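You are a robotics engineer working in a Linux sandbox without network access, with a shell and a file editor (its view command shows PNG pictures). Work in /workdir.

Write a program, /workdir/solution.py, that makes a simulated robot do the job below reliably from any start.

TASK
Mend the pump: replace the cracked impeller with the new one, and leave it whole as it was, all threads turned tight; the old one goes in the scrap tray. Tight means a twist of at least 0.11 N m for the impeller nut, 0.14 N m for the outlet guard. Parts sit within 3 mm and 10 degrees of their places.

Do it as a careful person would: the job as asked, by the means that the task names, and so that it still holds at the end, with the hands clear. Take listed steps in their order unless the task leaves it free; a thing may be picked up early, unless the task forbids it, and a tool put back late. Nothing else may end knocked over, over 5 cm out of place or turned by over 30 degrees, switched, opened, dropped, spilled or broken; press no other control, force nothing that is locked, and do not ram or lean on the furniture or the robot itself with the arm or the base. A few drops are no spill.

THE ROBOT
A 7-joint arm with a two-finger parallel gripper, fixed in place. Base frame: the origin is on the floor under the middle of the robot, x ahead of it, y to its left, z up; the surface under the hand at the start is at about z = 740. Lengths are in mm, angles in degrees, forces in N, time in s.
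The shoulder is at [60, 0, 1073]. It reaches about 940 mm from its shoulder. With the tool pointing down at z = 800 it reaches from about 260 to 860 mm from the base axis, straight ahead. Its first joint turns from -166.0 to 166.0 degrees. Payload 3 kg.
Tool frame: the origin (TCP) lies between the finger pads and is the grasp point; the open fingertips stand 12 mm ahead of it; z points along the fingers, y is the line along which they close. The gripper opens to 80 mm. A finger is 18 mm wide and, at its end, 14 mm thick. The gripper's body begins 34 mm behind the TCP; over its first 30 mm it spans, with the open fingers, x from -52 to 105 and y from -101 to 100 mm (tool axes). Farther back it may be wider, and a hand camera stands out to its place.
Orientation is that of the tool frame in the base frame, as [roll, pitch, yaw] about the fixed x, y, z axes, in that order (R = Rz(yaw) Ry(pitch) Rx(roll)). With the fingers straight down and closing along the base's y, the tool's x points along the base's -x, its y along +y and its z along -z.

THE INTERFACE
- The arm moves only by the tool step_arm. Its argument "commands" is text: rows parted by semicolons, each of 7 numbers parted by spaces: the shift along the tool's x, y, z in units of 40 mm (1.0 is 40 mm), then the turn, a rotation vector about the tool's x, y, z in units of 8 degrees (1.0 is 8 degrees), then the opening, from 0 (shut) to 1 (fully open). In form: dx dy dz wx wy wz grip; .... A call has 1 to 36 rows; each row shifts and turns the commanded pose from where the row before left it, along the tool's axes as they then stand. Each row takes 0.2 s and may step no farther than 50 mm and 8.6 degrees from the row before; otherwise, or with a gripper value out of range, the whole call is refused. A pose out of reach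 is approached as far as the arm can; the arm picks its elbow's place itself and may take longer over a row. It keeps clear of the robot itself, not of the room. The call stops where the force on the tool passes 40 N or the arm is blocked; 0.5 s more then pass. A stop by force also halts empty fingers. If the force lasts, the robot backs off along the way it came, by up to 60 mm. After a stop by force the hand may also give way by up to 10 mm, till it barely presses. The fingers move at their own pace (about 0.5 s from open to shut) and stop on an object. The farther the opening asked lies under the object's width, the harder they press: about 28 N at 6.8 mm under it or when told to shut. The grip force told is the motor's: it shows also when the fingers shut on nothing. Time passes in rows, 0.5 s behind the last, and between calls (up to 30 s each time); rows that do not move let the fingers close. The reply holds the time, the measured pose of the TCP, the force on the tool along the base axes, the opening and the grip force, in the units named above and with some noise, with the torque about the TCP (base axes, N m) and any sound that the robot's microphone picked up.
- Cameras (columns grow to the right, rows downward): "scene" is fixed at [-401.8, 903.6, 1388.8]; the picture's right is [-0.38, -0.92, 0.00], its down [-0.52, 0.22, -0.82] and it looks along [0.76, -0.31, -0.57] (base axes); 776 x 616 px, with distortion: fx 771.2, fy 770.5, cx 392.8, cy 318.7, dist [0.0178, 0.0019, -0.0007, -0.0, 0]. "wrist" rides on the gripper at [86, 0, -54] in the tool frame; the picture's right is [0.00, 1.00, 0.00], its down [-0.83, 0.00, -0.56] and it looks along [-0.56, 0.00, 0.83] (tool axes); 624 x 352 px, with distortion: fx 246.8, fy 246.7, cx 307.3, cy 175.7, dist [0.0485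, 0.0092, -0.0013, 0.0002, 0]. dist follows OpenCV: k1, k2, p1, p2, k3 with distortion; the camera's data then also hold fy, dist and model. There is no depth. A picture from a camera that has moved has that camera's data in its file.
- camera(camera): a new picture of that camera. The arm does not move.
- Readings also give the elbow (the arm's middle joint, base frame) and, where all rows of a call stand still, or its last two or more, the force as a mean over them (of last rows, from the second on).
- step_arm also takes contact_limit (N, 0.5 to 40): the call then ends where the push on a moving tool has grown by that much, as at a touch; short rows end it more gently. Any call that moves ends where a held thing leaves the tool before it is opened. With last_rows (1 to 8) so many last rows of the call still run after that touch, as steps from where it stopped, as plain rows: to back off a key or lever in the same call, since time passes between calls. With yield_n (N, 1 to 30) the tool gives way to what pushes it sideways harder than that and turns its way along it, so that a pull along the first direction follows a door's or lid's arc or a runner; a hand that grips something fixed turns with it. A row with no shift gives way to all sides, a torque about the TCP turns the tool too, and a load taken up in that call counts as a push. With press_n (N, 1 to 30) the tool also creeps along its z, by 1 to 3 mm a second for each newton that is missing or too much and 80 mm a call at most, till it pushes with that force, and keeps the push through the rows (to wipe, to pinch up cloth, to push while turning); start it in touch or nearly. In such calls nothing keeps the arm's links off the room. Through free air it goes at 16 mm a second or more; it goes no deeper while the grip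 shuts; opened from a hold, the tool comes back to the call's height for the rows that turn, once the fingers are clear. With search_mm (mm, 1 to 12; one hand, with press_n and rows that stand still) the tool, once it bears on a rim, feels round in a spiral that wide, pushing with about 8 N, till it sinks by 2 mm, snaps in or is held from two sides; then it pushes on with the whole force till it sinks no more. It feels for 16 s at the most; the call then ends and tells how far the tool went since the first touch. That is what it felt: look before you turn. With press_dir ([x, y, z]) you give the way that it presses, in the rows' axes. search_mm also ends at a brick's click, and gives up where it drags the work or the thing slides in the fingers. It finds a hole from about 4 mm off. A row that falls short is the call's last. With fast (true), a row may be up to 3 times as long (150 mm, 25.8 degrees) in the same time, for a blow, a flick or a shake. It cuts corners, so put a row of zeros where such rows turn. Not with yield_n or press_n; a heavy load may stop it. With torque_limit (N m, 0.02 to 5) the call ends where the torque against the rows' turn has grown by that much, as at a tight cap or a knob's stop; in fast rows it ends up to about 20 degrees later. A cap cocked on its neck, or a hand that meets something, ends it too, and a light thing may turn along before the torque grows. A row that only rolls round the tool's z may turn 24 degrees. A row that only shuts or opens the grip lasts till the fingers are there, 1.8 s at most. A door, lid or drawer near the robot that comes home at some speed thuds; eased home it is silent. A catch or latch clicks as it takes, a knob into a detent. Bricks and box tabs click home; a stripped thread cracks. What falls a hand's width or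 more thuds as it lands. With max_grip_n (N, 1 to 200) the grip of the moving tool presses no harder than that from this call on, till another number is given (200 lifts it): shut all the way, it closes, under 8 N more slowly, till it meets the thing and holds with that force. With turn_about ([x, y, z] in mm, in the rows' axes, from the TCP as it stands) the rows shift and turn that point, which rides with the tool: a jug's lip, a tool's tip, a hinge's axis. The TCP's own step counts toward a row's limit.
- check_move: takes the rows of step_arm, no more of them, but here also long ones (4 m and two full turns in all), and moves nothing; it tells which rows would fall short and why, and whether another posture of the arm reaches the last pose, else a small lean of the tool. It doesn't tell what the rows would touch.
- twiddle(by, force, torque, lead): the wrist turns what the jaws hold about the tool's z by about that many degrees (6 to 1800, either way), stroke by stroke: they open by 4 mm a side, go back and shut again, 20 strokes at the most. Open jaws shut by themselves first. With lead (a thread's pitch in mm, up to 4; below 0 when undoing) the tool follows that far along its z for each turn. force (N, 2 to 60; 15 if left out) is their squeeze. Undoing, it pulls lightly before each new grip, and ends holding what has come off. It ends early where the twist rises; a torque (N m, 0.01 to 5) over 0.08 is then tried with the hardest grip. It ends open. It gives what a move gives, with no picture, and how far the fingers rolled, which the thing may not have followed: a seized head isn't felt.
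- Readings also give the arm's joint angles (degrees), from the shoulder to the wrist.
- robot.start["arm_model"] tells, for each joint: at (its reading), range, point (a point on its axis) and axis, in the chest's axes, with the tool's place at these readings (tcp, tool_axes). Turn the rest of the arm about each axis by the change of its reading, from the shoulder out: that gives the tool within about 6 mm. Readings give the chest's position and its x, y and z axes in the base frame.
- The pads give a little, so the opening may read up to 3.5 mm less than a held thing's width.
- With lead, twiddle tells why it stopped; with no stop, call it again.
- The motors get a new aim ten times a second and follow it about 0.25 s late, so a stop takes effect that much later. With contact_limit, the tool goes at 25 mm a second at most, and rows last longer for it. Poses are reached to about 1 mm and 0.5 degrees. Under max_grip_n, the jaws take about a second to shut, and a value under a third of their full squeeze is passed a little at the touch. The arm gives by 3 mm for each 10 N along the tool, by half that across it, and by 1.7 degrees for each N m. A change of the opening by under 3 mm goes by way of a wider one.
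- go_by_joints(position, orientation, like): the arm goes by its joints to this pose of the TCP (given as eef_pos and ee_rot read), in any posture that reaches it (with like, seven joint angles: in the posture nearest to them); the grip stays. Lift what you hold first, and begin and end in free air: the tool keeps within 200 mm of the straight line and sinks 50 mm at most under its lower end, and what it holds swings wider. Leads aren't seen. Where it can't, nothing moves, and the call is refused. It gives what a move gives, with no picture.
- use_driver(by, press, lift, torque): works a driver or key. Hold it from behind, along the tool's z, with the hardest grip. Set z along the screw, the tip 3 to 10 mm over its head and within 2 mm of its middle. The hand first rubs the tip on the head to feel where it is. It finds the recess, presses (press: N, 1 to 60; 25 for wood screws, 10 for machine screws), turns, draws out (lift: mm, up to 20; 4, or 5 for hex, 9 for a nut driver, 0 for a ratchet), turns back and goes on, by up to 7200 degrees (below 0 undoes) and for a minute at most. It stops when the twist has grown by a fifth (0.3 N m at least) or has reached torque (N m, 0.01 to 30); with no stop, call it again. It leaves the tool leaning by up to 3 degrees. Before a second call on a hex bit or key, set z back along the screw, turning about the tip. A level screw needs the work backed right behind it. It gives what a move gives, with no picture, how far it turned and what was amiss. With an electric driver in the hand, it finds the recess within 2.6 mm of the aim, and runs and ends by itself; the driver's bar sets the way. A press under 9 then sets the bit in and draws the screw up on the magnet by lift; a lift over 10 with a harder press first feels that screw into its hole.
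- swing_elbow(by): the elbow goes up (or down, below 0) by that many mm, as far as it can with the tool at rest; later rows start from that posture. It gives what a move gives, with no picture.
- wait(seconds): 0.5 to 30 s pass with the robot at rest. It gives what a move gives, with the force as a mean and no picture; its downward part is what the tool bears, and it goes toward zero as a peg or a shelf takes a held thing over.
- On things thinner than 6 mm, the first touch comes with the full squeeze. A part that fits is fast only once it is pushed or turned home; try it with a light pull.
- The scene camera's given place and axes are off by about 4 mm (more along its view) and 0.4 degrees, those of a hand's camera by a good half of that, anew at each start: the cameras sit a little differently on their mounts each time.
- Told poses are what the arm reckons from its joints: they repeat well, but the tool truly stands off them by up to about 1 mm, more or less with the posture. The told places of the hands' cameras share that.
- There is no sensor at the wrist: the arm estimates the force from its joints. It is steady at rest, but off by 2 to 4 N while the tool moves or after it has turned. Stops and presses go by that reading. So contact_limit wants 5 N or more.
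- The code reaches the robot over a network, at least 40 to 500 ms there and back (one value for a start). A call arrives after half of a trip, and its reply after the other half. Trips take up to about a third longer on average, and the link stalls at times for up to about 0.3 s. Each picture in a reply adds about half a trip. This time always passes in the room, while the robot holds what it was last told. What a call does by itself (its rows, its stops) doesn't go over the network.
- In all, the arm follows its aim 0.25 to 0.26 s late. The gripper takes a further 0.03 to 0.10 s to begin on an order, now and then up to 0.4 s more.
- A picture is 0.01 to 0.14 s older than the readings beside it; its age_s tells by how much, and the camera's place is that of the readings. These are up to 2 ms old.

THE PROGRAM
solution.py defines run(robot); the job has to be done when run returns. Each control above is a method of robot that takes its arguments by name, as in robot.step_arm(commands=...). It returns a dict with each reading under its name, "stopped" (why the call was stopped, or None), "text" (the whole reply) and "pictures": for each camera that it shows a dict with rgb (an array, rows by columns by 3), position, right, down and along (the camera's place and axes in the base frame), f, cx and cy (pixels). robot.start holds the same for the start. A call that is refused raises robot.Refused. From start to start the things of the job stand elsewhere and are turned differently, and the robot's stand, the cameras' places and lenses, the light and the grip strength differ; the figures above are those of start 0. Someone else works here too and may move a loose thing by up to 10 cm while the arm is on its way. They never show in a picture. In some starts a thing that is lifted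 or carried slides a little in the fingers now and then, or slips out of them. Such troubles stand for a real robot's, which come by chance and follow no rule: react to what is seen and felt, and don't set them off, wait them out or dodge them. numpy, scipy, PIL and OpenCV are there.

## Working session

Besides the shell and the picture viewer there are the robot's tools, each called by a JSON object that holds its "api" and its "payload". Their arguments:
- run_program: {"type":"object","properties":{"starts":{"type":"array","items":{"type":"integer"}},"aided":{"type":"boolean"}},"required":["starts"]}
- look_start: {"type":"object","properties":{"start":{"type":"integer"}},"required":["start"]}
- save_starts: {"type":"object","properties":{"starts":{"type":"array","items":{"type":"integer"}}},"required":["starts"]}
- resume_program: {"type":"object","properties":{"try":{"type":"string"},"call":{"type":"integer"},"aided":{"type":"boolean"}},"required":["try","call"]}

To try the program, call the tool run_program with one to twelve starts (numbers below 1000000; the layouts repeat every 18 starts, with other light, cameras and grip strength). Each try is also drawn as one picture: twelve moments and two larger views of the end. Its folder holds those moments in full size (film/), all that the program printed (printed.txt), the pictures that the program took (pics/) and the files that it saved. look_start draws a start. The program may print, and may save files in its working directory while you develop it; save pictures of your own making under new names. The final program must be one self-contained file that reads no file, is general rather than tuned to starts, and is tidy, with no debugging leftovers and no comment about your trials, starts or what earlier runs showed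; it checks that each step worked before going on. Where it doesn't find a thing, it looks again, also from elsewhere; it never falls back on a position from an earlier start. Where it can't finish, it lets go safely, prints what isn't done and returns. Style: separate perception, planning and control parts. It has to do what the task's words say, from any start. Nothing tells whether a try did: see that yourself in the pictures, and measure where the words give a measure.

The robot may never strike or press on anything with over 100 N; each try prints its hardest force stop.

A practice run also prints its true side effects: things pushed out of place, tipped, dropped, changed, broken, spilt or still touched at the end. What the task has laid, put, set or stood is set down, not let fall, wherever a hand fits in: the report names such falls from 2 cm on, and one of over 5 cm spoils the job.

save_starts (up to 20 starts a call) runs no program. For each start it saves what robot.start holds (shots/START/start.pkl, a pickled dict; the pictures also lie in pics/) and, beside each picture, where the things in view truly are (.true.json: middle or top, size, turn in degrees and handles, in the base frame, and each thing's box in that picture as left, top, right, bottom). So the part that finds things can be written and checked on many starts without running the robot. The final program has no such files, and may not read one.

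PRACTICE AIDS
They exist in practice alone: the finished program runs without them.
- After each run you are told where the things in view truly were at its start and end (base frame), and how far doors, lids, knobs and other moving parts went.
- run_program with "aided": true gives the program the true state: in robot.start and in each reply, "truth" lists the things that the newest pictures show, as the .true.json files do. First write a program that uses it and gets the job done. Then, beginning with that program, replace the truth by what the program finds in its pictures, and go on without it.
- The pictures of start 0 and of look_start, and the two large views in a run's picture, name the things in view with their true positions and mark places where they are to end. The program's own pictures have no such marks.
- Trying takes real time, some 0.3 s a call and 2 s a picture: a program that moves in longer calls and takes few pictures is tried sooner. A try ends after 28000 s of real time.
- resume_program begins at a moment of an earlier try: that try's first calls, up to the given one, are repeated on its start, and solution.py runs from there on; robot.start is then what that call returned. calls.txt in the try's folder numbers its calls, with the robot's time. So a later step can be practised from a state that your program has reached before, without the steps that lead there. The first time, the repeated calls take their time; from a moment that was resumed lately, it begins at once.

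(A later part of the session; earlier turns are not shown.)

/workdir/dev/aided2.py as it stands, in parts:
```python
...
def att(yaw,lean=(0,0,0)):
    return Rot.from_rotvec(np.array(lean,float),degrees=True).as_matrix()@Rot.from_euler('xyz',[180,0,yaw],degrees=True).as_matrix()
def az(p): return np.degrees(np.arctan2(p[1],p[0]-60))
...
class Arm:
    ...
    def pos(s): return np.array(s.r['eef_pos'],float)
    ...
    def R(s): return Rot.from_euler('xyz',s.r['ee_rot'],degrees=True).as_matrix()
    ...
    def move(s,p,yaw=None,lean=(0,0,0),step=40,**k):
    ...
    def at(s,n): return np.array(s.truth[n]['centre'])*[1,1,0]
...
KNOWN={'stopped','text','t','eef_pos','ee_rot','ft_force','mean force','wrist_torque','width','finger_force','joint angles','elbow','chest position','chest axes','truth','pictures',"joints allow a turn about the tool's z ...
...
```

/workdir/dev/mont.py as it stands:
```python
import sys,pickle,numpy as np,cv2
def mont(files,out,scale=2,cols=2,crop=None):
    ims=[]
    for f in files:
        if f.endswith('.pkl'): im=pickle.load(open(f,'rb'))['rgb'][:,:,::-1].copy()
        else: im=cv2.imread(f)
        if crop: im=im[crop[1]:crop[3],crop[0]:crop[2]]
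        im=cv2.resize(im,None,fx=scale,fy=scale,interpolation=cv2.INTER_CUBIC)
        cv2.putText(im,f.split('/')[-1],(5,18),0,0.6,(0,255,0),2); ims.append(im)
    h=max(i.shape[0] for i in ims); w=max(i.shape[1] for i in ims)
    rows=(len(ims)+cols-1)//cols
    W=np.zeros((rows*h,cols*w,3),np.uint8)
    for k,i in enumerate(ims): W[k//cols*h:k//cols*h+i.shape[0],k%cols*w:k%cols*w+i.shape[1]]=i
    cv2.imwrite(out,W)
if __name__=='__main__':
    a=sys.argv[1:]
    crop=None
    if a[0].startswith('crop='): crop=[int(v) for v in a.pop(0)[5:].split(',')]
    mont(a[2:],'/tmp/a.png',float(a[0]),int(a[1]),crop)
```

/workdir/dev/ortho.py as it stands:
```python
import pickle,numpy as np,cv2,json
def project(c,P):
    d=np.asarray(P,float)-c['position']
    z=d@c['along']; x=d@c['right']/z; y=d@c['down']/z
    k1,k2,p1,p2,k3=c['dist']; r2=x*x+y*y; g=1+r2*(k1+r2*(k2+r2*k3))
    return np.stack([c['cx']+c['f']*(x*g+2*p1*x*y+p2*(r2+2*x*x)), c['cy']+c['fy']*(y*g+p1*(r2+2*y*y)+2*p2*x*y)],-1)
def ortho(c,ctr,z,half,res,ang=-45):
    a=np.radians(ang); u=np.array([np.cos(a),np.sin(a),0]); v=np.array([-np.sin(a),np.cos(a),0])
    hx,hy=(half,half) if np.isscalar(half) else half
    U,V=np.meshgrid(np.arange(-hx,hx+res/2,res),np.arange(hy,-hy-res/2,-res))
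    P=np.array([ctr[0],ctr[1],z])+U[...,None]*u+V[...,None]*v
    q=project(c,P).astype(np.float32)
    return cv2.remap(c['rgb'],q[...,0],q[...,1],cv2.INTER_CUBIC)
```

View /tmp/a.png

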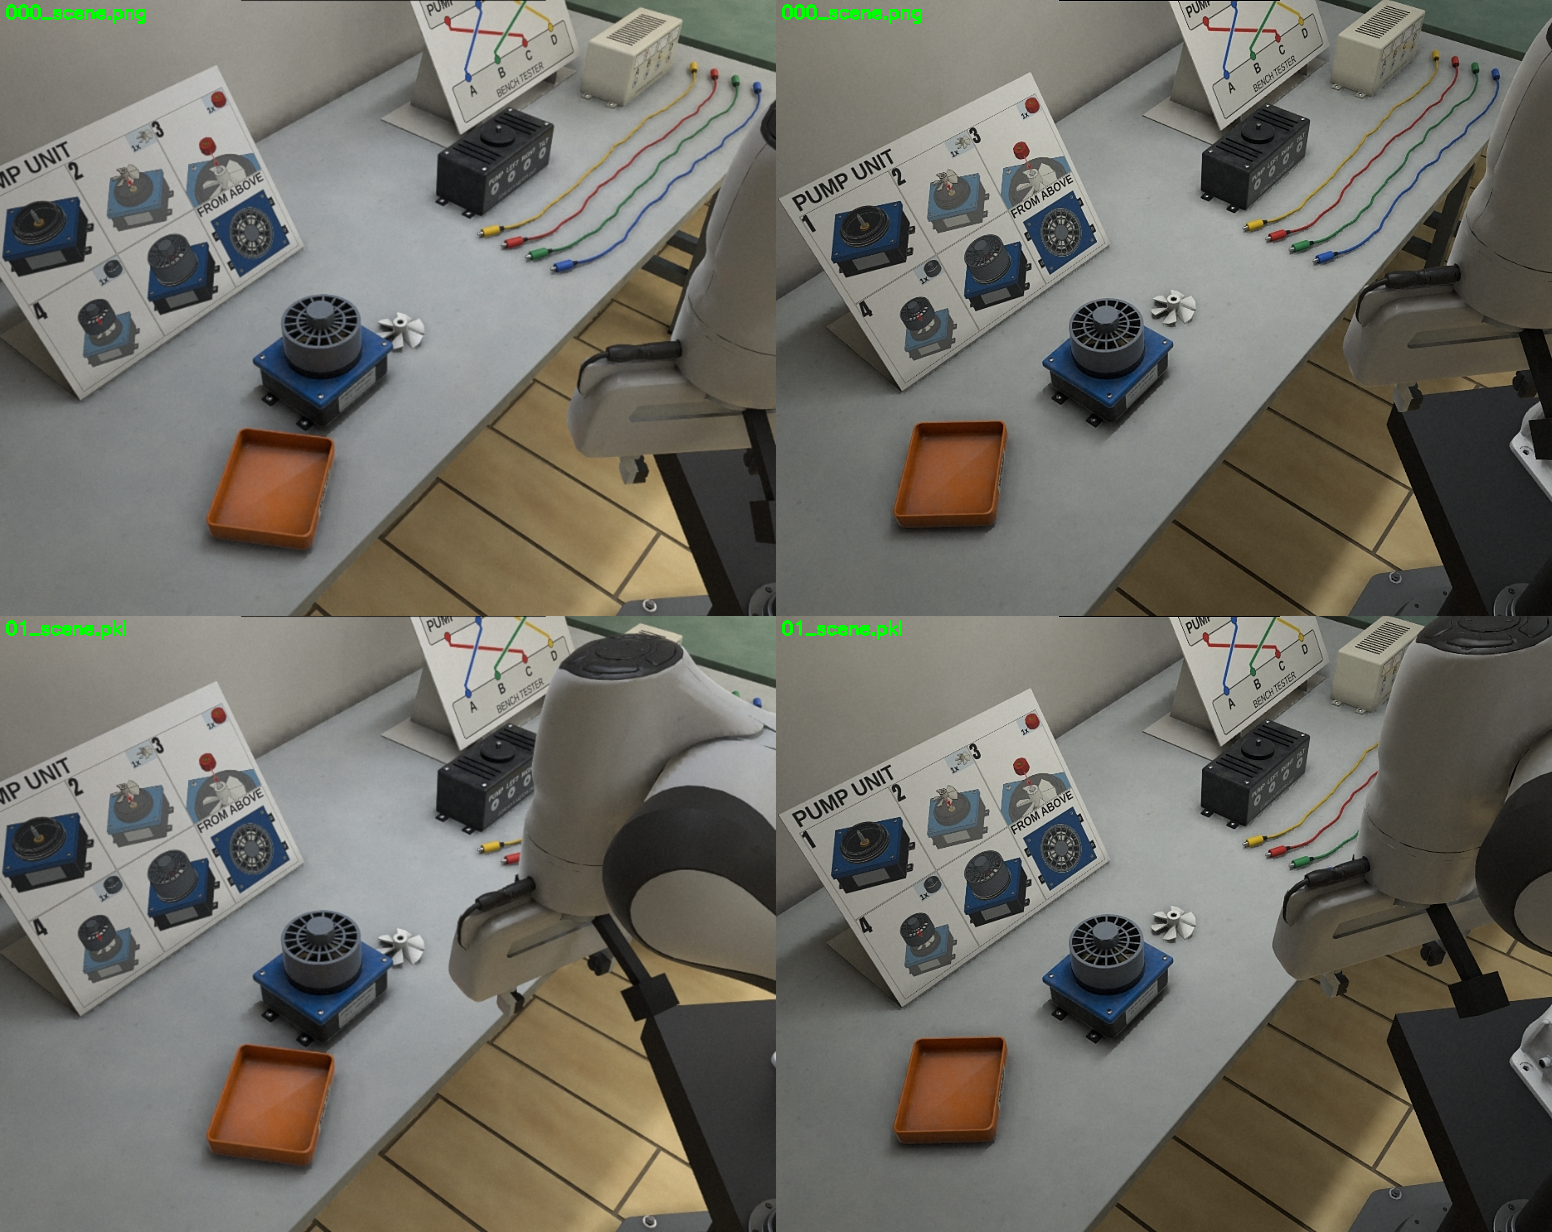

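```bash
cd /workdir && cat > solution.py <<'EOF'
import sys; sys.path.insert(0,'/workdir/dev')
from aided2 import *
def run(robot):
    a=Arm(robot); g=a.at('outlet guard'); nat=180+az(g)
    d=(g-[60,0,0]); d/=np.linalg.norm(d)
    p=np.array([60,0,1100.])+d*470
    try:
        a.r=robot.go_by_joints(position=list(p),orientation=[180,0,(nat+180)%360-180],like=[az(g),-15,0,130,0,65,0])
        print(a.r['text'][:600])
    except robot.Refused as e: print('refused',e)
    a.move(g-V*60+Z*1040,nat); print(a.r['joint angles'],a.r['elbow'])
    a.move(g+Z*900,nat); print(a.r['joint angles'],a.r['elbow'])
EOF
cat > dev/inl.py <<'EOF'
import sys,re
# inline a dev library into an experiment -> solution.py
src=open(sys.argv[1]).read()
def sub(m):
    return open(f'/workdir/dev/{m.group(1)}.py').read()+'\n'
src=src.replace("import sys; sys.path.insert(0,'/workdir/dev')\n","")
src=re.sub(r'^from (\w+) import \*\n',sub,src,flags=re.M)
open('/workdir/solution.py','w').write(src)
EOF
cp solution.py dev/e12.py; python3 dev/inl.py dev/e12.py
```

```text
(no output)
```

{"api": "run_program", "payload": {"starts": [4,8,2], "aided": true}}

```text
start 4: the program ran to its end; ended at 5 s after 3 calls; force stops 0; side effects: none; picture: runs/016_start4/film.png
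truly, at the start (base frame, mm): new impeller middle [300.0, 536.0, 752.0], turned 163.0 degrees; impeller nut middle [219.0, 643.0, 839.0], turned -45.0 degrees; outlet guard middle [219.0, 643.0, 840.0], turned -45.0 degrees; cracked impeller middle [219.0, 643.0, 819.0], turned -45.0 degrees; scrap tray top [43.0, 708.0, 744.0], turned -13.0 degrees
truly, at the end (base frame, mm): new impeller middle [300.0, 536.0, 752.0], turned 163.0 degrees; impeller nut middle [219.0, 643.0, 839.0], turned -45.0 degrees; outlet guard middle [219.0, 643.0, 840.0], turned -45.0 degrees; cracked impeller middle [219.0, 643.0, 819.0], turned -45.0 degrees; scrap tray top [43.0, 708.0, 744.0], turned -13.0 degrees; scrap tray middle [43.0, 708.0, 755.0], turned -13.0 degrees
refused it found no way there; nothing moved
   EXTRA 2.8 {'out of reach, approached as far as the arm can': "row 4 (row 4: the arm would meet the robot's body; short by 20.0 mm and 3.0 degrees)"}
[8.9, -85.5, 64.6, 129.3, 70.1, 106.5, 31.5] [-260.0, 26.0, 1132.9]
   EXTRA 4.5 {'out of reach, approached as far as the arm can': "row 4 (row 4: the arm would meet the robot's body; short by 32.0 mm and 4.0 degrees)"}
[-6.9, -84.7, 73.0, 124.8, 75.9, 100.7, 5.7] [-240.9, 115.8, 1126.1]

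start 8: the program ran to its end; ended at 4 s after 3 calls; force stops 0; side effects: none; picture: runs/016_start8/film.png
truly, at the start (base frame, mm): new impeller middle [378.0, 500.0, 752.0], turned 100.0 degrees; impeller nut middle [254.0, 608.0, 839.0], turned -45.0 degrees; outlet guard middle [254.0, 608.0, 840.0], turned -45.0 degrees; cracked impeller middle [254.0, 608.0, 819.0], turned -45.0 degrees; scrap tray top [113.0, 819.0, 744.0], turned -6.0 degrees
truly, at the end (base frame, mm): new impeller middle [378.0, 500.0, 752.0], turned 100.0 degrees; impeller nut middle [254.0, 608.0, 839.0], turned -45.0 degrees; outlet guard middle [254.0, 608.0, 840.0], turned -45.0 degrees; cracked impeller middle [254.0, 608.0, 819.0], turned -45.0 degrees; scrap tray top [113.0, 819.0, 744.0], turned -6.0 degrees
refused it found no way there; nothing moved
   EXTRA 2.6 {'out of reach, approached as far as the arm can': "row 3 (row 3: the arm would meet the robot's body; short by 39.0 mm and 7.0 degrees)"}
[13.0, -83.0, 54.1, 129.1, 60.3, 111.9, 42.7] [-255.0, -3.9, 1160.0]
   EXTRA 4.2 {'out of reach, approached as far as the arm can': "row 2 (row 2: the arm would meet the robot's body; short by 19.0 mm and 2.0 degrees)"}
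[-3.4, -98.0, 53.1, 128.7, 71.4, 123.6, 24.2] [-254.8, 85.0, 1078.0]

start 2: the program ran to its end; ended at 6 s after 3 calls; force stops 0; side effects: none; picture: runs/016_start2/film.png
truly, at the start (base frame, mm): new impeller middle [522.0, 410.0, 752.0], turned 89.0 degrees; impeller nut middle [431.0, 573.0, 839.0], turned -45.0 degrees; outlet guard middle [431.0, 573.0, 840.0], turned -45.0 degrees; cracked impeller middle [431.0, 573.0, 819.0], turned -45.0 degrees; scrap tray top [205.0, 668.0, 744.0], turned -27.0 degrees; scrap tray middle [205.0, 668.0, 755.0], turned -27.0 degrees
truly, at the end (base frame, mm): new impeller middle [522.0, 410.0, 752.0], turned 89.0 degrees; impeller nut middle [431.0, 573.0, 839.0], turned -45.0 degrees; outlet guard middle [431.0, 573.0, 840.0], turned -45.0 degrees; cracked impeller middle [431.0, 573.0, 819.0], turned -45.0 degrees; scrap tray top [205.0, 668.0, 744.0], turned -27.0 degrees; pump unit leaflet middle [672.0, 699.0, 873.0], turned -45.0 degrees; scrap tray middle [205.0, 668.0, 755.0], turned -27.0 degrees; yellow plug middle [732.0, 298.0, 747.0], turned 17.0 degrees; red plug middle [700.0, 266.0, 747.0], turned 17.0 degrees; green plug middle [667.0, 233.0, 747.0], turned 17.0 degrees
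t: 3.0
eef_pos: [315.7, 394.3, 1099.3]
ee_rot: [-180.0, -0.2, -123.0]
ft_force: [-2.2, 2.3, -0.2]
wrist_torque: [-0.21, -0.52, 0.17]
width: 80.1
finger_force: 0.1
joint angles: [54.5, -14.5, 2.4, 130.3, 0.7, 64.4, -0.5]
elbow: [58.0, 2.9, 1399.9]
chest position: [0.1, 0.1, 1072.9]
chest axes: [[1.0, -0.0001, 0.0], [0.0001, 1.0, 0.0], [0.0, 0.0, 1.0]]
[54.3, 14.7, 4.3, 103.5, -1.3, 62.0, 2.2] [148.0, 132.7, 1358.1]
[55.4, 34.2, 2.0, 95.5, -1.2, 50.1, 0.3] [196.9, 204.0, 1288.1]
```

View /workdir/runs/016_start4/film.png

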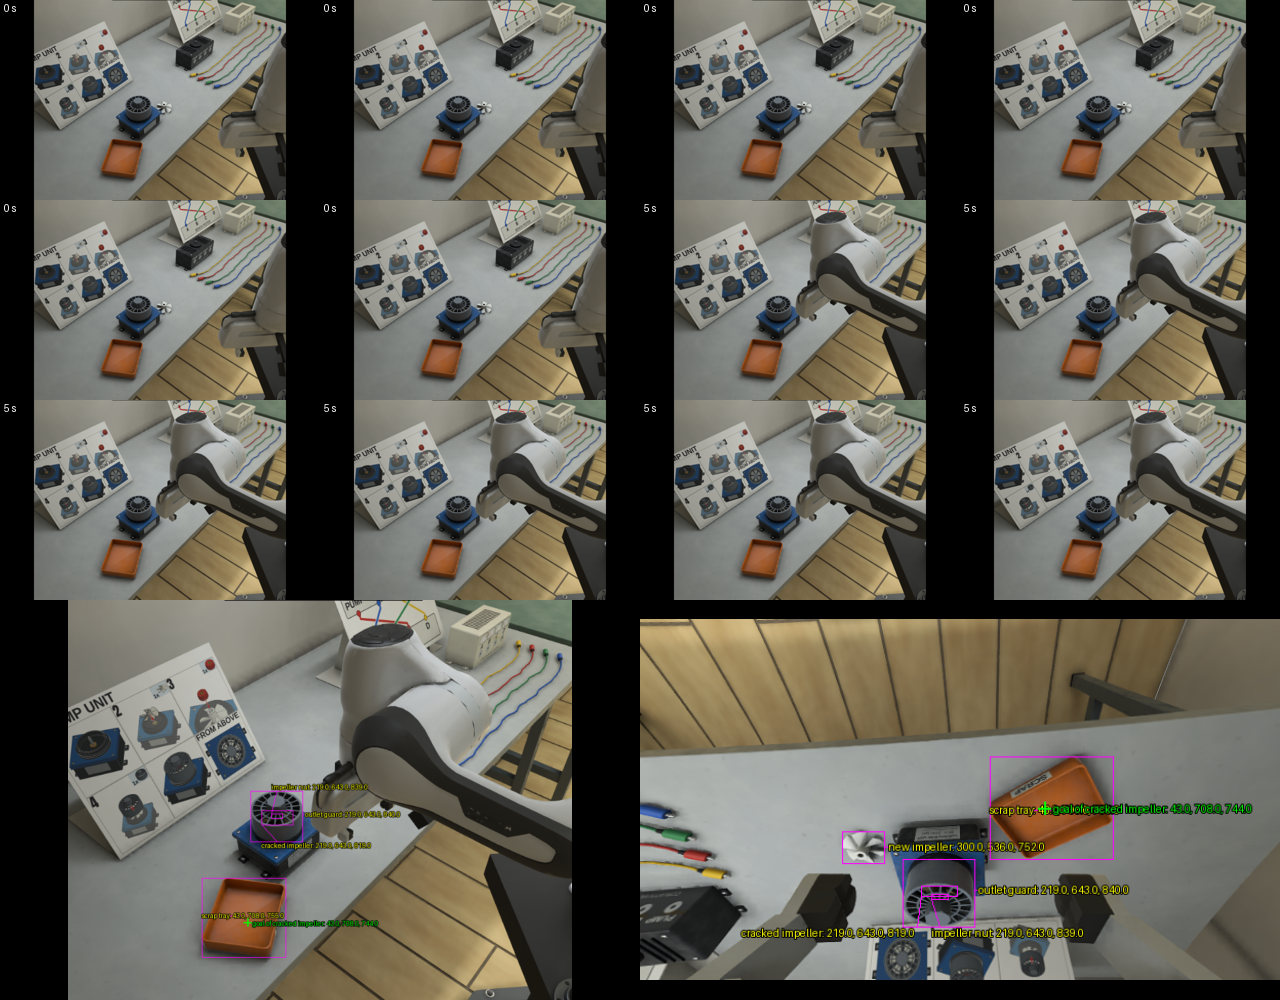

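```bash
cd /workdir && cat > dev/e12.py <<'EOF'
import sys; sys.path.insert(0,'/workdir/dev')
from aided2 import *
def show(a,t): print(t,a.r['eef_pos'],a.r['joint angles'],a.r['elbow'],{k:str(a.r[k])[:200] for k in a.r if k not in KNOWN})
def run(robot):
    a=Arm(robot); g=a.at('outlet guard'); nat=180+az(g)
    for i in range(2):
        a.r=robot.swing_elbow(by=300); show(a,'swing')
    r0=np.linalg.norm(a.pos[:2]-[60,0]); a0=az(a.pos); z=a.pos[2]
    for d in np.arange(a0-15,40,-15):
        p=np.array([60+r0*np.cos(np.radians(d)),r0*np.sin(np.radians(d)),z])
        a.move(p); show(a,'arc')
        a.r=robot.swing_elbow(by=300); show(a,'swing')
    a.move(g-V*60+Z*1040,nat); show(a,'survey')
EOF
python3 dev/inl.py dev/e12.py
```

```text
(no output)
```

{"api": "run_program", "payload": {"starts": [4], "aided": true}}

```text
start 4: the program ran to its end; ended at 14 s after 13 calls; force stops 0; side effects: none; picture: runs/017_start4/film.png
truly, at the start (base frame, mm): new impeller middle [300.0, 536.0, 752.0], turned 163.0 degrees; impeller nut middle [219.0, 643.0, 839.0], turned -45.0 degrees; outlet guard middle [219.0, 643.0, 840.0], turned -45.0 degrees; cracked impeller middle [219.0, 643.0, 819.0], turned -45.0 degrees; scrap tray top [43.0, 708.0, 744.0], turned -13.0 degrees
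truly, at the end (base frame, mm): new impeller middle [300.0, 536.0, 752.0], turned 163.0 degrees; impeller nut middle [219.0, 643.0, 839.0], turned -45.0 degrees; outlet guard middle [219.0, 643.0, 840.0], turned -45.0 degrees; cracked impeller middle [219.0, 643.0, 819.0], turned -45.0 degrees; scrap tray top [43.0, 708.0, 744.0], turned -13.0 degrees; scrap tray middle [43.0, 708.0, 755.0], turned -13.0 degrees
ow 2: the arm would meet the robot's body; short by 22.0 mm and 0.0 degrees)"}
arc [-32.0, 427.5, 1072.0] [-0.7, -98.0, 58.0, 131.0, 74.2, 119.2, 46.5] [-258.2, 74.0, 1071.9] {'out of reach, approached as far as the arm can': "row 2 (row 2: the arm would meet the robot's body; short by 22.0 mm and 0.0 degrees)"}
swing [-32.4, 427.5, 1072.0] [-0.6, -98.1, 58.0, 131.0, 74.1, 119.2, 46.6] [-258.2, 74.0, 1071.9] {'out of reach, approached as far as the arm can': 'row 1'}
   EXTRA 8.6 {'out of reach, approached as far as the arm can': "row 1 (row 1: the arm would meet the robot's body; short by 35.0 mm and 0.0 degrees)"}
arc [-32.4, 427.5, 1072.0] [-0.7, -98.1, 58.0, 131.0, 74.1, 119.2, 46.6] [-258.2, 74.0, 1071.9] {'out of reach, approached as far as the arm can': "row 1 (row 1: the arm would meet the robot's body; short by 35.0 mm and 0.0 degrees)"}
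swing [-32.4, 427.5, 1072.0] [-0.6, -98.1, 58.0, 131.0, 74.1, 119.2, 46.6] [-258.2, 74.0, 1071.9] {'out of reach, approached as far as the arm can': 'row 1'}
   EXTRA 10.3 {'out of reach, approached as far as the arm can': "row 1 (row 1: the arm would meet the robot's body; short by 36.0 mm and 0.0 degrees)"}
arc [-32.4, 427.5, 1072.0] [-0.6, -98.1, 58.0, 131.0, 74.1, 119.2, 46.6] [-258.2, 74.0, 1071.9] {'out of reach, approached as far as the arm can': "row 1 (row 1: the arm would meet the robot's body; short by 36.0 mm and 0.0 degrees)"}
swing [-32.4, 427.5, 1072.0] [-0.6, -98.1, 58.0, 131.0, 74.1, 119.2, 46.6] [-258.2, 74.0, 1071.9] {'out of reach, approached as far as the arm can': 'row 1'}
   EXTRA 11.9 {'out of reach, approached as far as the arm can': "row 1 (row 1: the arm would meet the robot's body; short by 39.0 mm and 0.0 degrees)"}
arc [-32.4, 427.5, 1072.0] [-0.6, -98.1, 58.0, 131.0, 74.1, 119.2, 46.6] [-258.2, 74.0, 1071.9] {'out of reach, approached as far as the arm can': "row 1 (row 1: the arm would meet the robot's body; short by 39.0 mm and 0.0 degrees)"}
swing [-32.4, 427.5, 1072.0] [-0.6, -98.1, 58.0, 131.0, 74.1, 119.2, 46.6] [-258.2, 74.0, 1071.9] {'out of reach, approached as far as the arm can': 'row 1'}
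   EXTRA 13.6 {'out of reach, approached as far as the arm can': "row 1 (row 1: the arm would meet the robot's body; short by 27.0 mm and 8.0 degrees)"}
survey [-32.4, 427.5, 1072.0] [-0.6, -98.1, 58.0, 131.0, 74.1, 119.2, 46.6] [-258.2, 74.0, 1071.9] {'out of reach, approached as far as the arm can': "row 1 (row 1: the arm would meet the robot's body; short by 27.0 mm and 8.0 degrees)"}
```

```bash
cd /workdir && grep -v EXTRA runs/017_start4/printed.txt | head -6 | cut -c1-260; python3 dev/mont.py 0.62 3 shots/{2,7,10,12,13,6}/pics/000_scene.png
```

```text
swing [-188.8, 364.6, 1071.5] [63.7, -32.8, 54.6, 136.8, 28.8, 66.6, 101.3] [-58.3, -88.2, 1364.1] {'out of reach, approached as far as the arm can': 'row 1'}
swing [-188.8, 364.5, 1071.6] [63.7, -32.9, 54.7, 136.7, 28.8, 66.6, 101.2] [-58.8, -88.0, 1364.1] {'out of reach, approached as far as the arm can': 'row 1'}
arc [-85.3, 416.5, 1071.2] [16.4, -79.5, 63.9, 131.8, 64.4, 101.7, 59.4] [-253.2, -14.9, 1165.9] {}
swing [-85.5, 416.4, 1071.0] [16.5, -79.6, 63.9, 131.8, 64.4, 101.7, 59.6] [-253.2, -14.9, 1165.9] {'out of reach, approached as far as the arm can': 'row 1'}
arc [-32.0, 427.5, 1072.0] [-0.7, -98.0, 58.0, 131.0, 74.2, 119.2, 46.5] [-258.2, 74.0, 1071.9] {'out of reach, approached as far as the arm can': "row 2 (row 2: the arm would meet the robot's body; short by 22.0 mm and 0.0 degrees)"}
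swing [-32.4, 427.5, 1072.0] [-0.6, -98.1, 58.0, 131.0, 74.1, 119.2, 46.6] [-258.2, 74.0, 1071.9] {'out of reach, approached as far as the arm can': 'row 1'}
```

View /tmp/a.png

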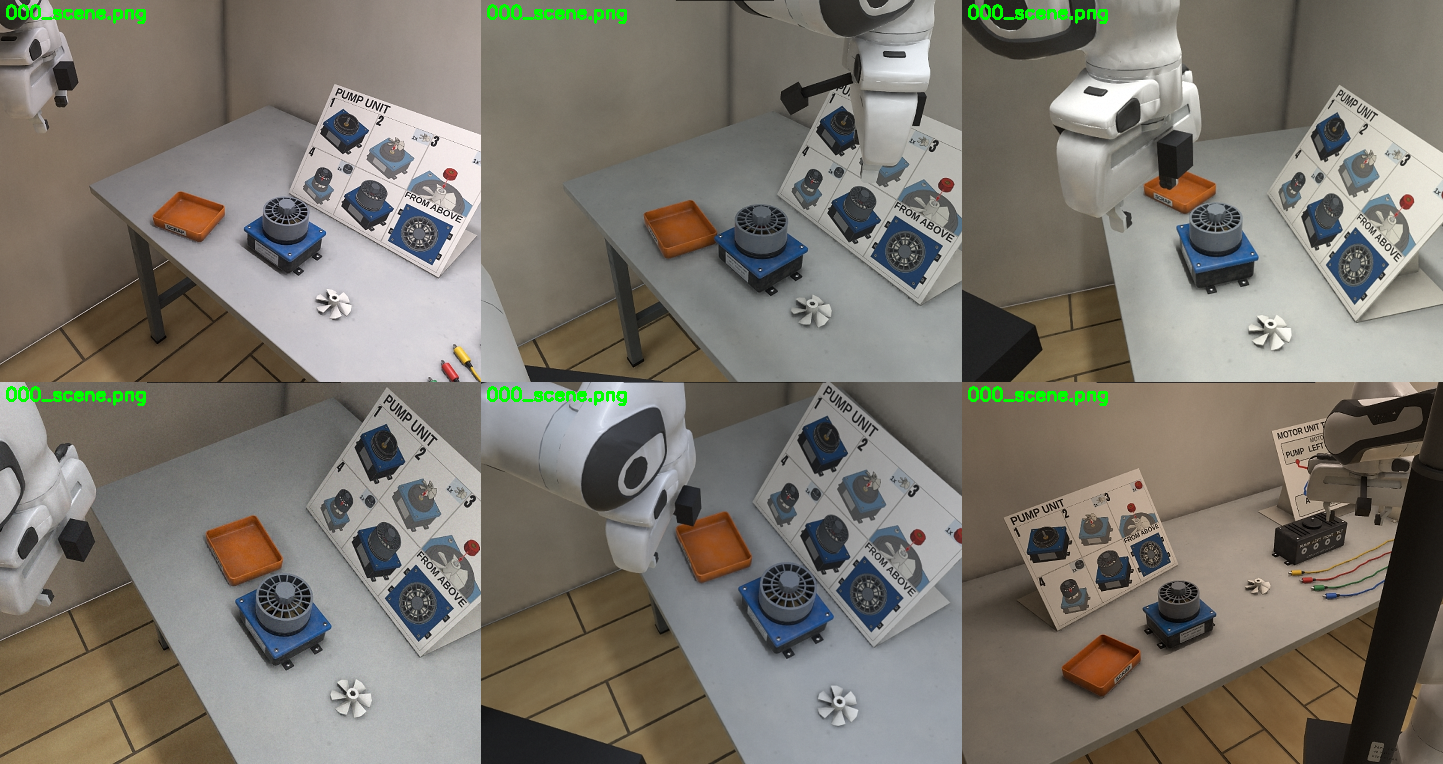

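```bash
cd /workdir && python3 dev/mont.py 0.95 2 shots/{6,11}/pics/000_scene.png shots/{4,8}/pics/000_wrist.png
```

```text
(no output)
```

View /tmp/a.png

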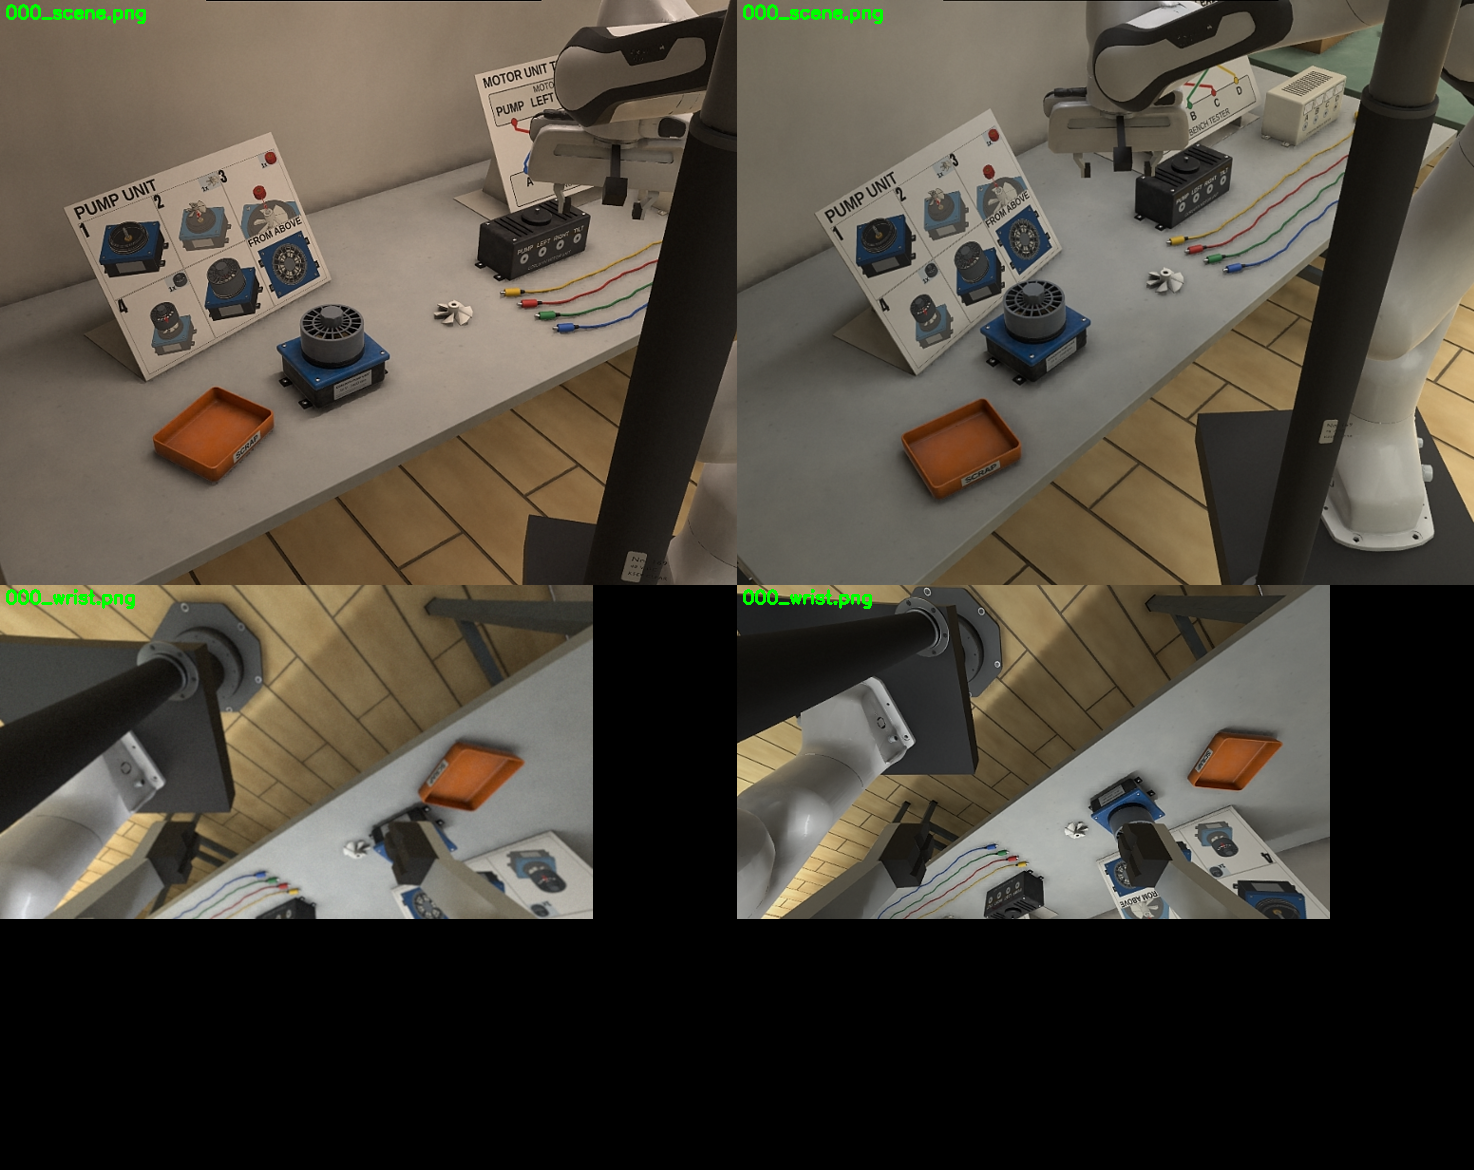

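```bash
cd /workdir && cat > /tmp/m.py <<'EOF'
import pickle,numpy as np,cv2,sys
sys.path.insert(0,'dev')
from ortho import project
def ray(c,u,v):
    K=np.array([[c['f'],0,c['cx']],[0,c['fy'],c['cy']],[0,0,1]])
    x,y=cv2.undistortPoints(np.array([[[u,v]]],float),K,np.array(c['dist'],float))[0,0]
    return np.array(c['along'])+x*np.array(c['right'])+y*np.array(c['down'])
def hit(c,u,v,z):
    d=ray(c,u,v); p=np.array(c['position']); return p+d*(z-p[2])/d[2]
S=lambda i,k: pickle.load(open(f'shots/{i}/start.pkl','rb'))['pictures'][k]
print(hit(S(4,'wrist'),168/.95,85/.95,750),hit(S(8,'wrist'),(922-737)/.95,45/.95,750))
for i,pts in ((6,[(630,580),(680,280),(722,130)]),(11,[((1290-737),580),(1360-737,250),(1402-737,100)])):
    c=S(i,'scene')
    for u,v in pts:
        d=ray(c,u/.95,v/.95); p=np.array(c['position'])
        print(i,[np.round(p+d*(x-p[0])/d[0]) for x in (-150,-100)])
EOF
python3 /tmp/m.py; python3 dev/mont.py 0.5 5 shots/{0,1,2,3,5,7,9,10,12,13,14,15,16,17}/pics/000_wrist.png
```

```text
[-171.64572504  174.13207307  750.        ] [-163.25089826  167.33218865  750.        ]
6 [array([-150.,  159., 1030.]), array([-100.,  144.,  968.])]
6 [array([-150.,  178., 1316.]), array([-100.,  166., 1286.])]
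6 [array([-150.,  177., 1412.]), array([-100.,  165., 1394.])]
11 [array([-150.,  160.,  785.]), array([-100.,  136.,  703.])]
11 [array([-150.,  171., 1278.]), array([-100.,  148., 1242.])]
11 [array([-150.,  166., 1412.]), array([-100.,  144., 1388.])]
```

View /tmp/a.png

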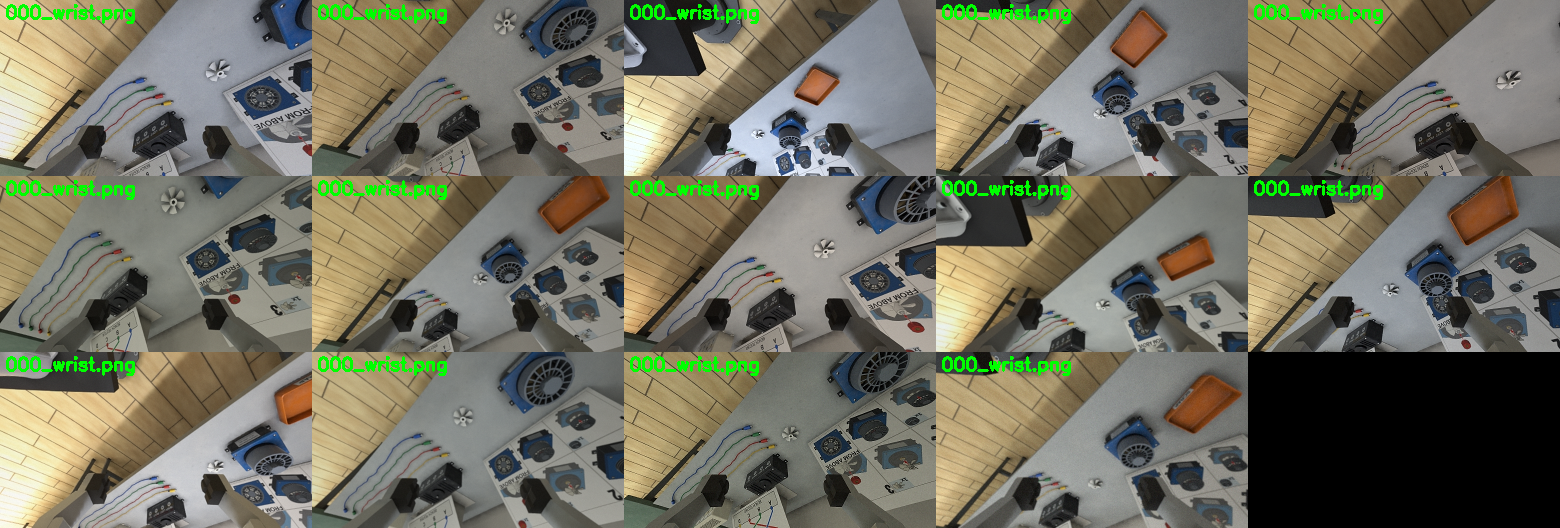

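```bash
cd /workdir && cat > dev/e12.py <<'EOF'
import sys; sys.path.insert(0,'/workdir/dev')
from aided2 import *
def chk(a,pts):
    rows=[]; p=a.pos
    for q in pts:
        q=np.array(q,float); rows.append([*(a.R.T@(q-p)/40),0,0,0,1]); p=q
    r=a.robot.check_move(commands=';'.join(' '.join(f'{v:.5f}' for v in q) for q in rows))
    return {k:str(r[k])[:170] for k in r if k not in KNOWN}
def run(robot):
    a=Arm(robot); g=a.at('outlet guard'); p=a.pos; goal=[300,400,1100]
    out=[]
    for d in ([0,0,150],[0,0,300],[0,0,450],[0,0,-200],[0,150,0],[0,300,0],[100,-100,0],[100,0,0],[0,150,200],[0,250,-150],[-100,0,0],[150,150,300]):
        q=p+d
        out.append(f'{d} {chk(a,[q])} || {chk(a,[q,[300,400,q[2]],goal])}')
    for t in ([0,450,1100],[0,600,1100],[100,400,1300],[300,300,1400],[-100,500,1300],[-100,400,1100],[400,0,1200],[-180,364,1100]):
        for like in ([az(t),-15,0,130,0,65,0],None):
            try:
                k=dict(like=like) if like else {}
                a.r=robot.go_by_joints(position=t,orientation=[180,0,180],**k)
                out.append(f"GO {t} {like} {a.r['joint angles']} {a.r['elbow']} {a.r['eef_pos']}")
            except robot.Refused as e: out.append(f'refused {t} {bool(like)} {e}')
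    open('log.txt','w').write('\n'.join(out))
EOF
python3 dev/inl.py dev/e12.py
```

```text
(no output)
```

{"api": "run_program", "payload": {"starts": [4], "aided": true}}

```text
start 4: the program ran to its end; ended at 8 s after 40 calls; force stops 0; side effects: none; picture: runs/018_start4/film.png
truly, at the start (base frame, mm): new impeller middle [300.0, 536.0, 752.0], turned 163.0 degrees; impeller nut middle [219.0, 643.0, 839.0], turned -45.0 degrees; outlet guard middle [219.0, 643.0, 840.0], turned -45.0 degrees; cracked impeller middle [219.0, 643.0, 819.0], turned -45.0 degrees; scrap tray top [43.0, 708.0, 744.0], turned -13.0 degrees
truly, at the end (base frame, mm): new impeller middle [300.0, 536.0, 752.0], turned 163.0 degrees; impeller nut middle [219.0, 643.0, 839.0], turned -45.0 degrees; outlet guard middle [219.0, 643.0, 840.0], turned -45.0 degrees; cracked impeller middle [219.0, 643.0, 819.0], turned -45.0 degrees; scrap tray top [43.0, 708.0, 744.0], turned -13.0 degrees
```

```bash
cd /workdir && cat runs/018_start4/log.txt | sed "s/the arm would meet the robot's body/BODY/g; s/would fall short/SHORT/g" | cut -c1-330
```

```text
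[0, 0, 150] {'every row is in reach': ''} || {'SHORT': "row 2, 3 (row 2: BODY; short by 392.0 mm and 0.0 degrees; another posture of the arm reaches the last pose)"}
[0, 0, 300] {'SHORT': "row 1 (row 1: BODY; short by 133.0 mm and 0.0 degrees; no clear posture reaches the last pose from here; it does with the tool turned by [0"} || {'SHORT': "row 1, 2, 3 (row 1: BODY; short by 133.0 mm and 0.0 degrees; another posture of the arm reaches the last pose)"}
[0, 0, 450] {'SHORT': "row 1 (row 1: BODY; short by 283.0 mm and 0.0 degrees; no clear posture reaches the last pose from here)"} || {'SHORT': "row 1, 2, 3 (row 1: BODY; short by 283.0 mm and 0.0 degrees; another posture of the arm reaches the last pose)"}
[0, 0, -200] {'every row is in reach': ''} || {'SHORT': "row 2, 3 (row 2: BODY; short by 343.0 mm and 0.0 degrees; another posture of the arm reaches the last pose)"}
[0, 150, 0] {'every row is in reach': ''} || {'SHORT': "row 2, 3 (row 2: BODY; short by 342.0 mm and 0.0 degrees; another posture of the arm reaches the last pose)"}
[0, 300, 0] {'SHORT': "row 1 (row 1: BODY; short by 99.0 mm and 0.0 degrees; another posture of the arm reaches the last pose)"} || {'SHORT': "row 1, 2, 3 (row 1: BODY; short by 99.0 mm and 0.0 degrees; another posture of the arm reaches the last pose)"}
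[100, -100, 0] {'SHORT': "row 1 (row 1: BODY; short by 102.0 mm and 0.0 degrees; no clear posture reaches the last pose from here; it does with the tool turned by [-"} || {'SHORT': "row 1, 2, 3 (row 1: BODY; short by 102.0 mm and 0.0 degrees; another posture of the arm reaches the last pose)"}
[100, 0, 0] {'every row is in reach': ''} || {'SHORT': "row 2, 3 (row 2: BODY; short by 354.0 mm and 0.0 degrees; another posture of the arm reaches the last pose)"}
[0, 150, 200] {'SHORT': "row 1 (row 1: BODY; short by 18.0 mm and 0.0 degrees; no clear posture reaches the last pose from here; it does with the tool turned by [-1"} || {'SHORT': "row 1, 2, 3 (row 1: BODY; short by 18.0 mm and 0.0 degrees; another posture of the arm reaches the last pose)"}
[0, 250, -150] {'SHORT': "row 1 (row 1: BODY; short by 24.0 mm and 0.0 degrees; another posture of the arm reaches the last pose)"} || {'SHORT': "row 1, 2, 3 (row 1: BODY; short by 24.0 mm and 0.0 degrees; another posture of the arm reaches the last pose)"}
[-100, 0, 0] {'every row is in reach': ''} || {'SHORT': "row 2, 3 (row 2: BODY; short by 369.0 mm and 0.0 degrees; another posture of the arm reaches the last pose)"}
[150, 150, 300] {'SHORT': "row 1 (row 1: BODY; short by 172.0 mm and 0.0 degrees; no clear posture reaches the last pose from here; it does with the tool turned by [0"} || {'SHORT': "row 1, 2, 3 (row 1: BODY; short by 172.0 mm and 0.0 degrees; another posture of the arm reaches the last pose)"}
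refused [0, 450, 1100] True it found no way there; nothing moved
refused [0, 450, 1100] False it found no way there; nothing moved
refused [0, 600, 1100] True it found no way there; nothing moved
refused [0, 600, 1100] False it found no way there; nothing moved
refused [100, 400, 1300] True it found no way there; nothing moved
refused [100, 400, 1300] False it found no way there; nothing moved
refused [300, 300, 1400] True it found no way there; nothing moved
refused [300, 300, 1400] False it found no way there; nothing moved
refused [-100, 500, 1300] True it found no way there; nothing moved
refused [-100, 500, 1300] False it found no way there; nothing moved
refused [-100, 400, 1100] True it found no way there; nothing moved
GO [-100, 400, 1100] None [13.2, -88.4, 57.7, 129.8, 66.6, 113.0, 58.3] [-262.0, -4.0, 1125.9] [-100.1, 400.2, 1099.9]
refused [400, 0, 1200] True it found no way there; nothing moved
refused [400, 0, 1200] False it found no way there; nothing moved
GO [-180, 364, 1100] [np.float64(123.39848846798726), -15, 0, 130, 0, 65, 0] [41.9, -59.1, 61.8, 131.8, 49.2, 87.9, 83.2] [-174.9, -114.2, 1269.1] [-179.7, 364.0, 1100.1]
GO [-180, 364, 1100] None [41.9, -59.1, 61.7, 131.9, 49.3, 87.9, 83.1] [-174.9, -114.2, 1269.1] [-179.7, 364.0, 1100.1]
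```

```bash
cd /workdir && cat > dev/fk.py <<'EOF'
import pickle,numpy as np
from scipy.spatial.transform import Rotation as Rot
M=pickle.load(open('/workdir/shots/4/start.pkl','rb'))['arm_model']
def fk(q,M=M):
    P=np.array(M['point'],float); A=np.array(M['axis'],float); tcp=np.array(M['tcp'],float); T=np.array(M['tool_axes'],float)
    for i in range(7):
        R=Rot.from_rotvec(A[i]*np.radians(q[i]-M['at'][i])).as_matrix(); o=P[i].copy()
        P[i+1:]=(P[i+1:]-o)@R.T+o; A[i+1:]=A[i+1:]@R.T; tcp=R@(tcp-o)+o; T=T@R.T
    return P+[0,0,1073],A,tcp+[0,0,1073],T
EOF
cat > /tmp/m2.py <<'EOF'
import sys; sys.path.insert(0,'dev')
from fk import *
from ortho import project
import cv2
Q={'4A':[63.7,-32.8,54.6,136.8,28.8,66.6,101.3],'4B':[16.4,-79.5,63.9,131.8,64.4,101.7,59.4],'4C':[-0.7,-98.0,58.0,131.0,74.2,119.2,46.5],'4F':[8.9,-85.5,64.6,129.3,70.1,106.5,31.5],'4G':[-6.9,-84.7,73.0,124.8,75.9,100.7,5.7],
'8A':[59.9,-44.0,45.4,132.5,30.0,82.7,91.8],'8B':[12.7,-83.1,54.1,128.9,60.4,112.4,42.7],'8C':[-3.4,-98.0,53.1,128.7,71.4,123.6,24.2]}
for k,q in Q.items():
    P,A,t,T=fk(q); w=P[4]; print(k,'elbow',P[3].round(),'fore0',(w-384*A[4]).round(),'wrist',w.round(),'j6ax',A[5].round(2),'tcp',t.round())
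ims=[]
for i in (4,8):
    c=pickle.load(open(f'shots/{i}/start.pkl','rb'))['pictures']['wrist']; im=c['rgb'][:,:,::-1].copy()
    for z in range(750,1120,20):
        u=project(c,[-168,172,z]); cv2.circle(im,tuple(int(v) for v in u),2,(0,255,0),-1)
    ims.append(im); print(c['position'])
cv2.imwrite('/tmp/a.png',np.hstack(ims))
EOF
python3 /tmp/m2.py
```

```text
4A elbow [ -58.  -88. 1365.] fore0 [-103.  -67. 1431.] wrist [-171.  279. 1278.] j6ax [-0.98 -0.19  0.  ] tcp [-188.  365. 1071.]
4B elbow [-253.  -15. 1166.] fore0 [-320.   17. 1201.] wrist [-129.  341. 1278.] j6ax [-0.86  0.51  0.  ] tcp [ -85.  417. 1071.]
4C elbow [-258.   74. 1072.] fore0 [-323.  121. 1092.] wrist [ -92.  364. 1279.] j6ax [-0.73  0.69  0.  ] tcp [ -32.  428. 1072.]
4F elbow [-260.   25. 1133.] fore0 [-328.   62. 1160.] wrist [-121.  367. 1268.] j6ax [-0.83  0.56  0.01] tcp [ -72.  440. 1061.]
4G elbow [-241.  116. 1126.] fore0 [-301.  169. 1146.] wrist [ -40.  441. 1218.] j6ax [-0.72  0.69  0.  ] tcp [  21.  505. 1011.]
8A elbow [ -80. -124. 1341.] fore0 [-121. -117. 1411.] wrist [-134.  264. 1363.] j6ax [-1.   -0.03  0.  ] tcp [-137.  352. 1156.]
8B elbow [-255.   -2. 1159.] fore0 [-323.   25. 1197.] wrist [-122.  319. 1342.] j6ax [-0.83  0.56  0.  ] tcp [ -73.  391. 1135.]
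8C elbow [-255.   85. 1078.] fore0 [-321.  130. 1100.] wrist [ -94.  357. 1311.] j6ax [-0.71  0.71 -0.  ] tcp [ -32.  418. 1104.]
[-274.6  364.3 1125.1]
[-222.2  351.8 1209.1]
```

View /tmp/a.png

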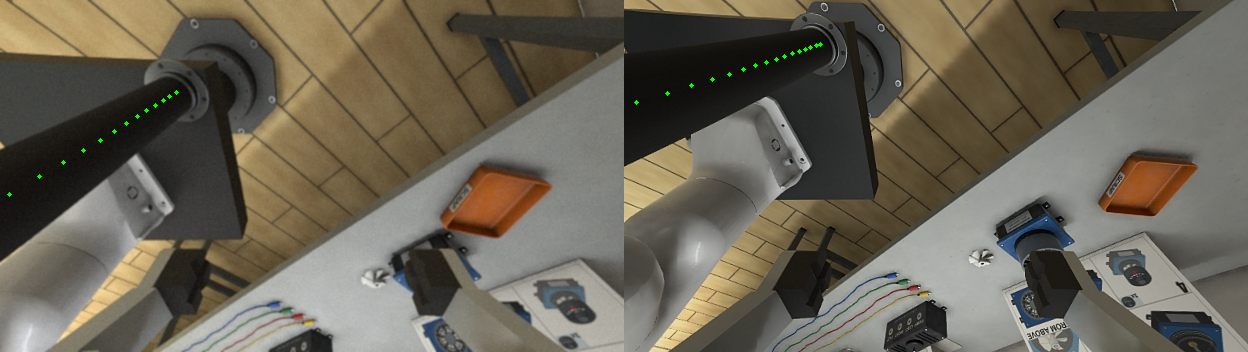

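```bash
cd /workdir && cat > dev/e12.py <<'EOF'
import sys; sys.path.insert(0,'/workdir/dev')
from aided2 import *
import itertools,time
def chk(a,pts):
    rows=[]; p=a.pos; y=a.yaw; R=a.R
    for q,yq in pts:
        q=np.array(q,float); rows.append([*(R.T@(q-p)/40),0,0,(y-yq)/8,1]); p=q; y=yq; R=att(y)
    r=a.robot.check_move(commands=';'.join(' '.join(f'{v:.5f}' for v in q) for q in rows))
    return str(r.get('would fall short','OK'))[:110]
def pol(A,r,z): return [60+r*np.cos(np.radians(A)),r*np.sin(np.radians(A)),z]
def run(robot):
    a=Arm(robot); p=a.pos; out=[f'{a.yaw}']; y0=a.yaw
    r0=np.hypot(p[0]-60,p[1]); a0=az(p)
    for A,H,(ca,cr),ym in itertools.product((165,195),(1300,1400,1500),((0,0),(140,90),(270,100),(180,100)),(0,60)):
        t=time.time()
        pts=[(pol((a0+A)/2,r0+30,p[2]),y0+40),(pol(A,r0,p[2]),y0+90),(pol(A,r0-60,H),y0+90),(pol(ca,cr,H),y0+ym),(pol(50,300,H),230),(pol(50,470,1100),230)]
        out.append(f'{A} {H} {ca} {cr} {ym} {chk(a,pts)} {time.time()-t:.1f}')
    open('log.txt','w').write('\n'.join(out))
EOF
python3 dev/inl.py dev/e12.py
```

```text
(no output)
```

{"api": "run_program", "payload": {"starts": [4], "aided": true}}

```text
start 4: the program ran to its end; ended at 4 s after 48 calls; force stops 0; side effects: none; picture: runs/019_start4/film.png
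truly, at the start (base frame, mm): new impeller middle [300.0, 536.0, 752.0], turned 163.0 degrees; impeller nut middle [219.0, 643.0, 839.0], turned -45.0 degrees; outlet guard middle [219.0, 643.0, 840.0], turned -45.0 degrees; cracked impeller middle [219.0, 643.0, 819.0], turned -45.0 degrees; scrap tray top [43.0, 708.0, 744.0], turned -13.0 degrees
truly, at the end (base frame, mm): new impeller middle [300.0, 536.0, 752.0], turned 163.0 degrees; impeller nut middle [219.0, 643.0, 839.0], turned -45.0 degrees; outlet guard middle [219.0, 643.0, 840.0], turned -45.0 degrees; cracked impeller middle [219.0, 643.0, 819.0], turned -45.0 degrees; scrap tray top [43.0, 708.0, 744.0], turned -13.0 degrees
```

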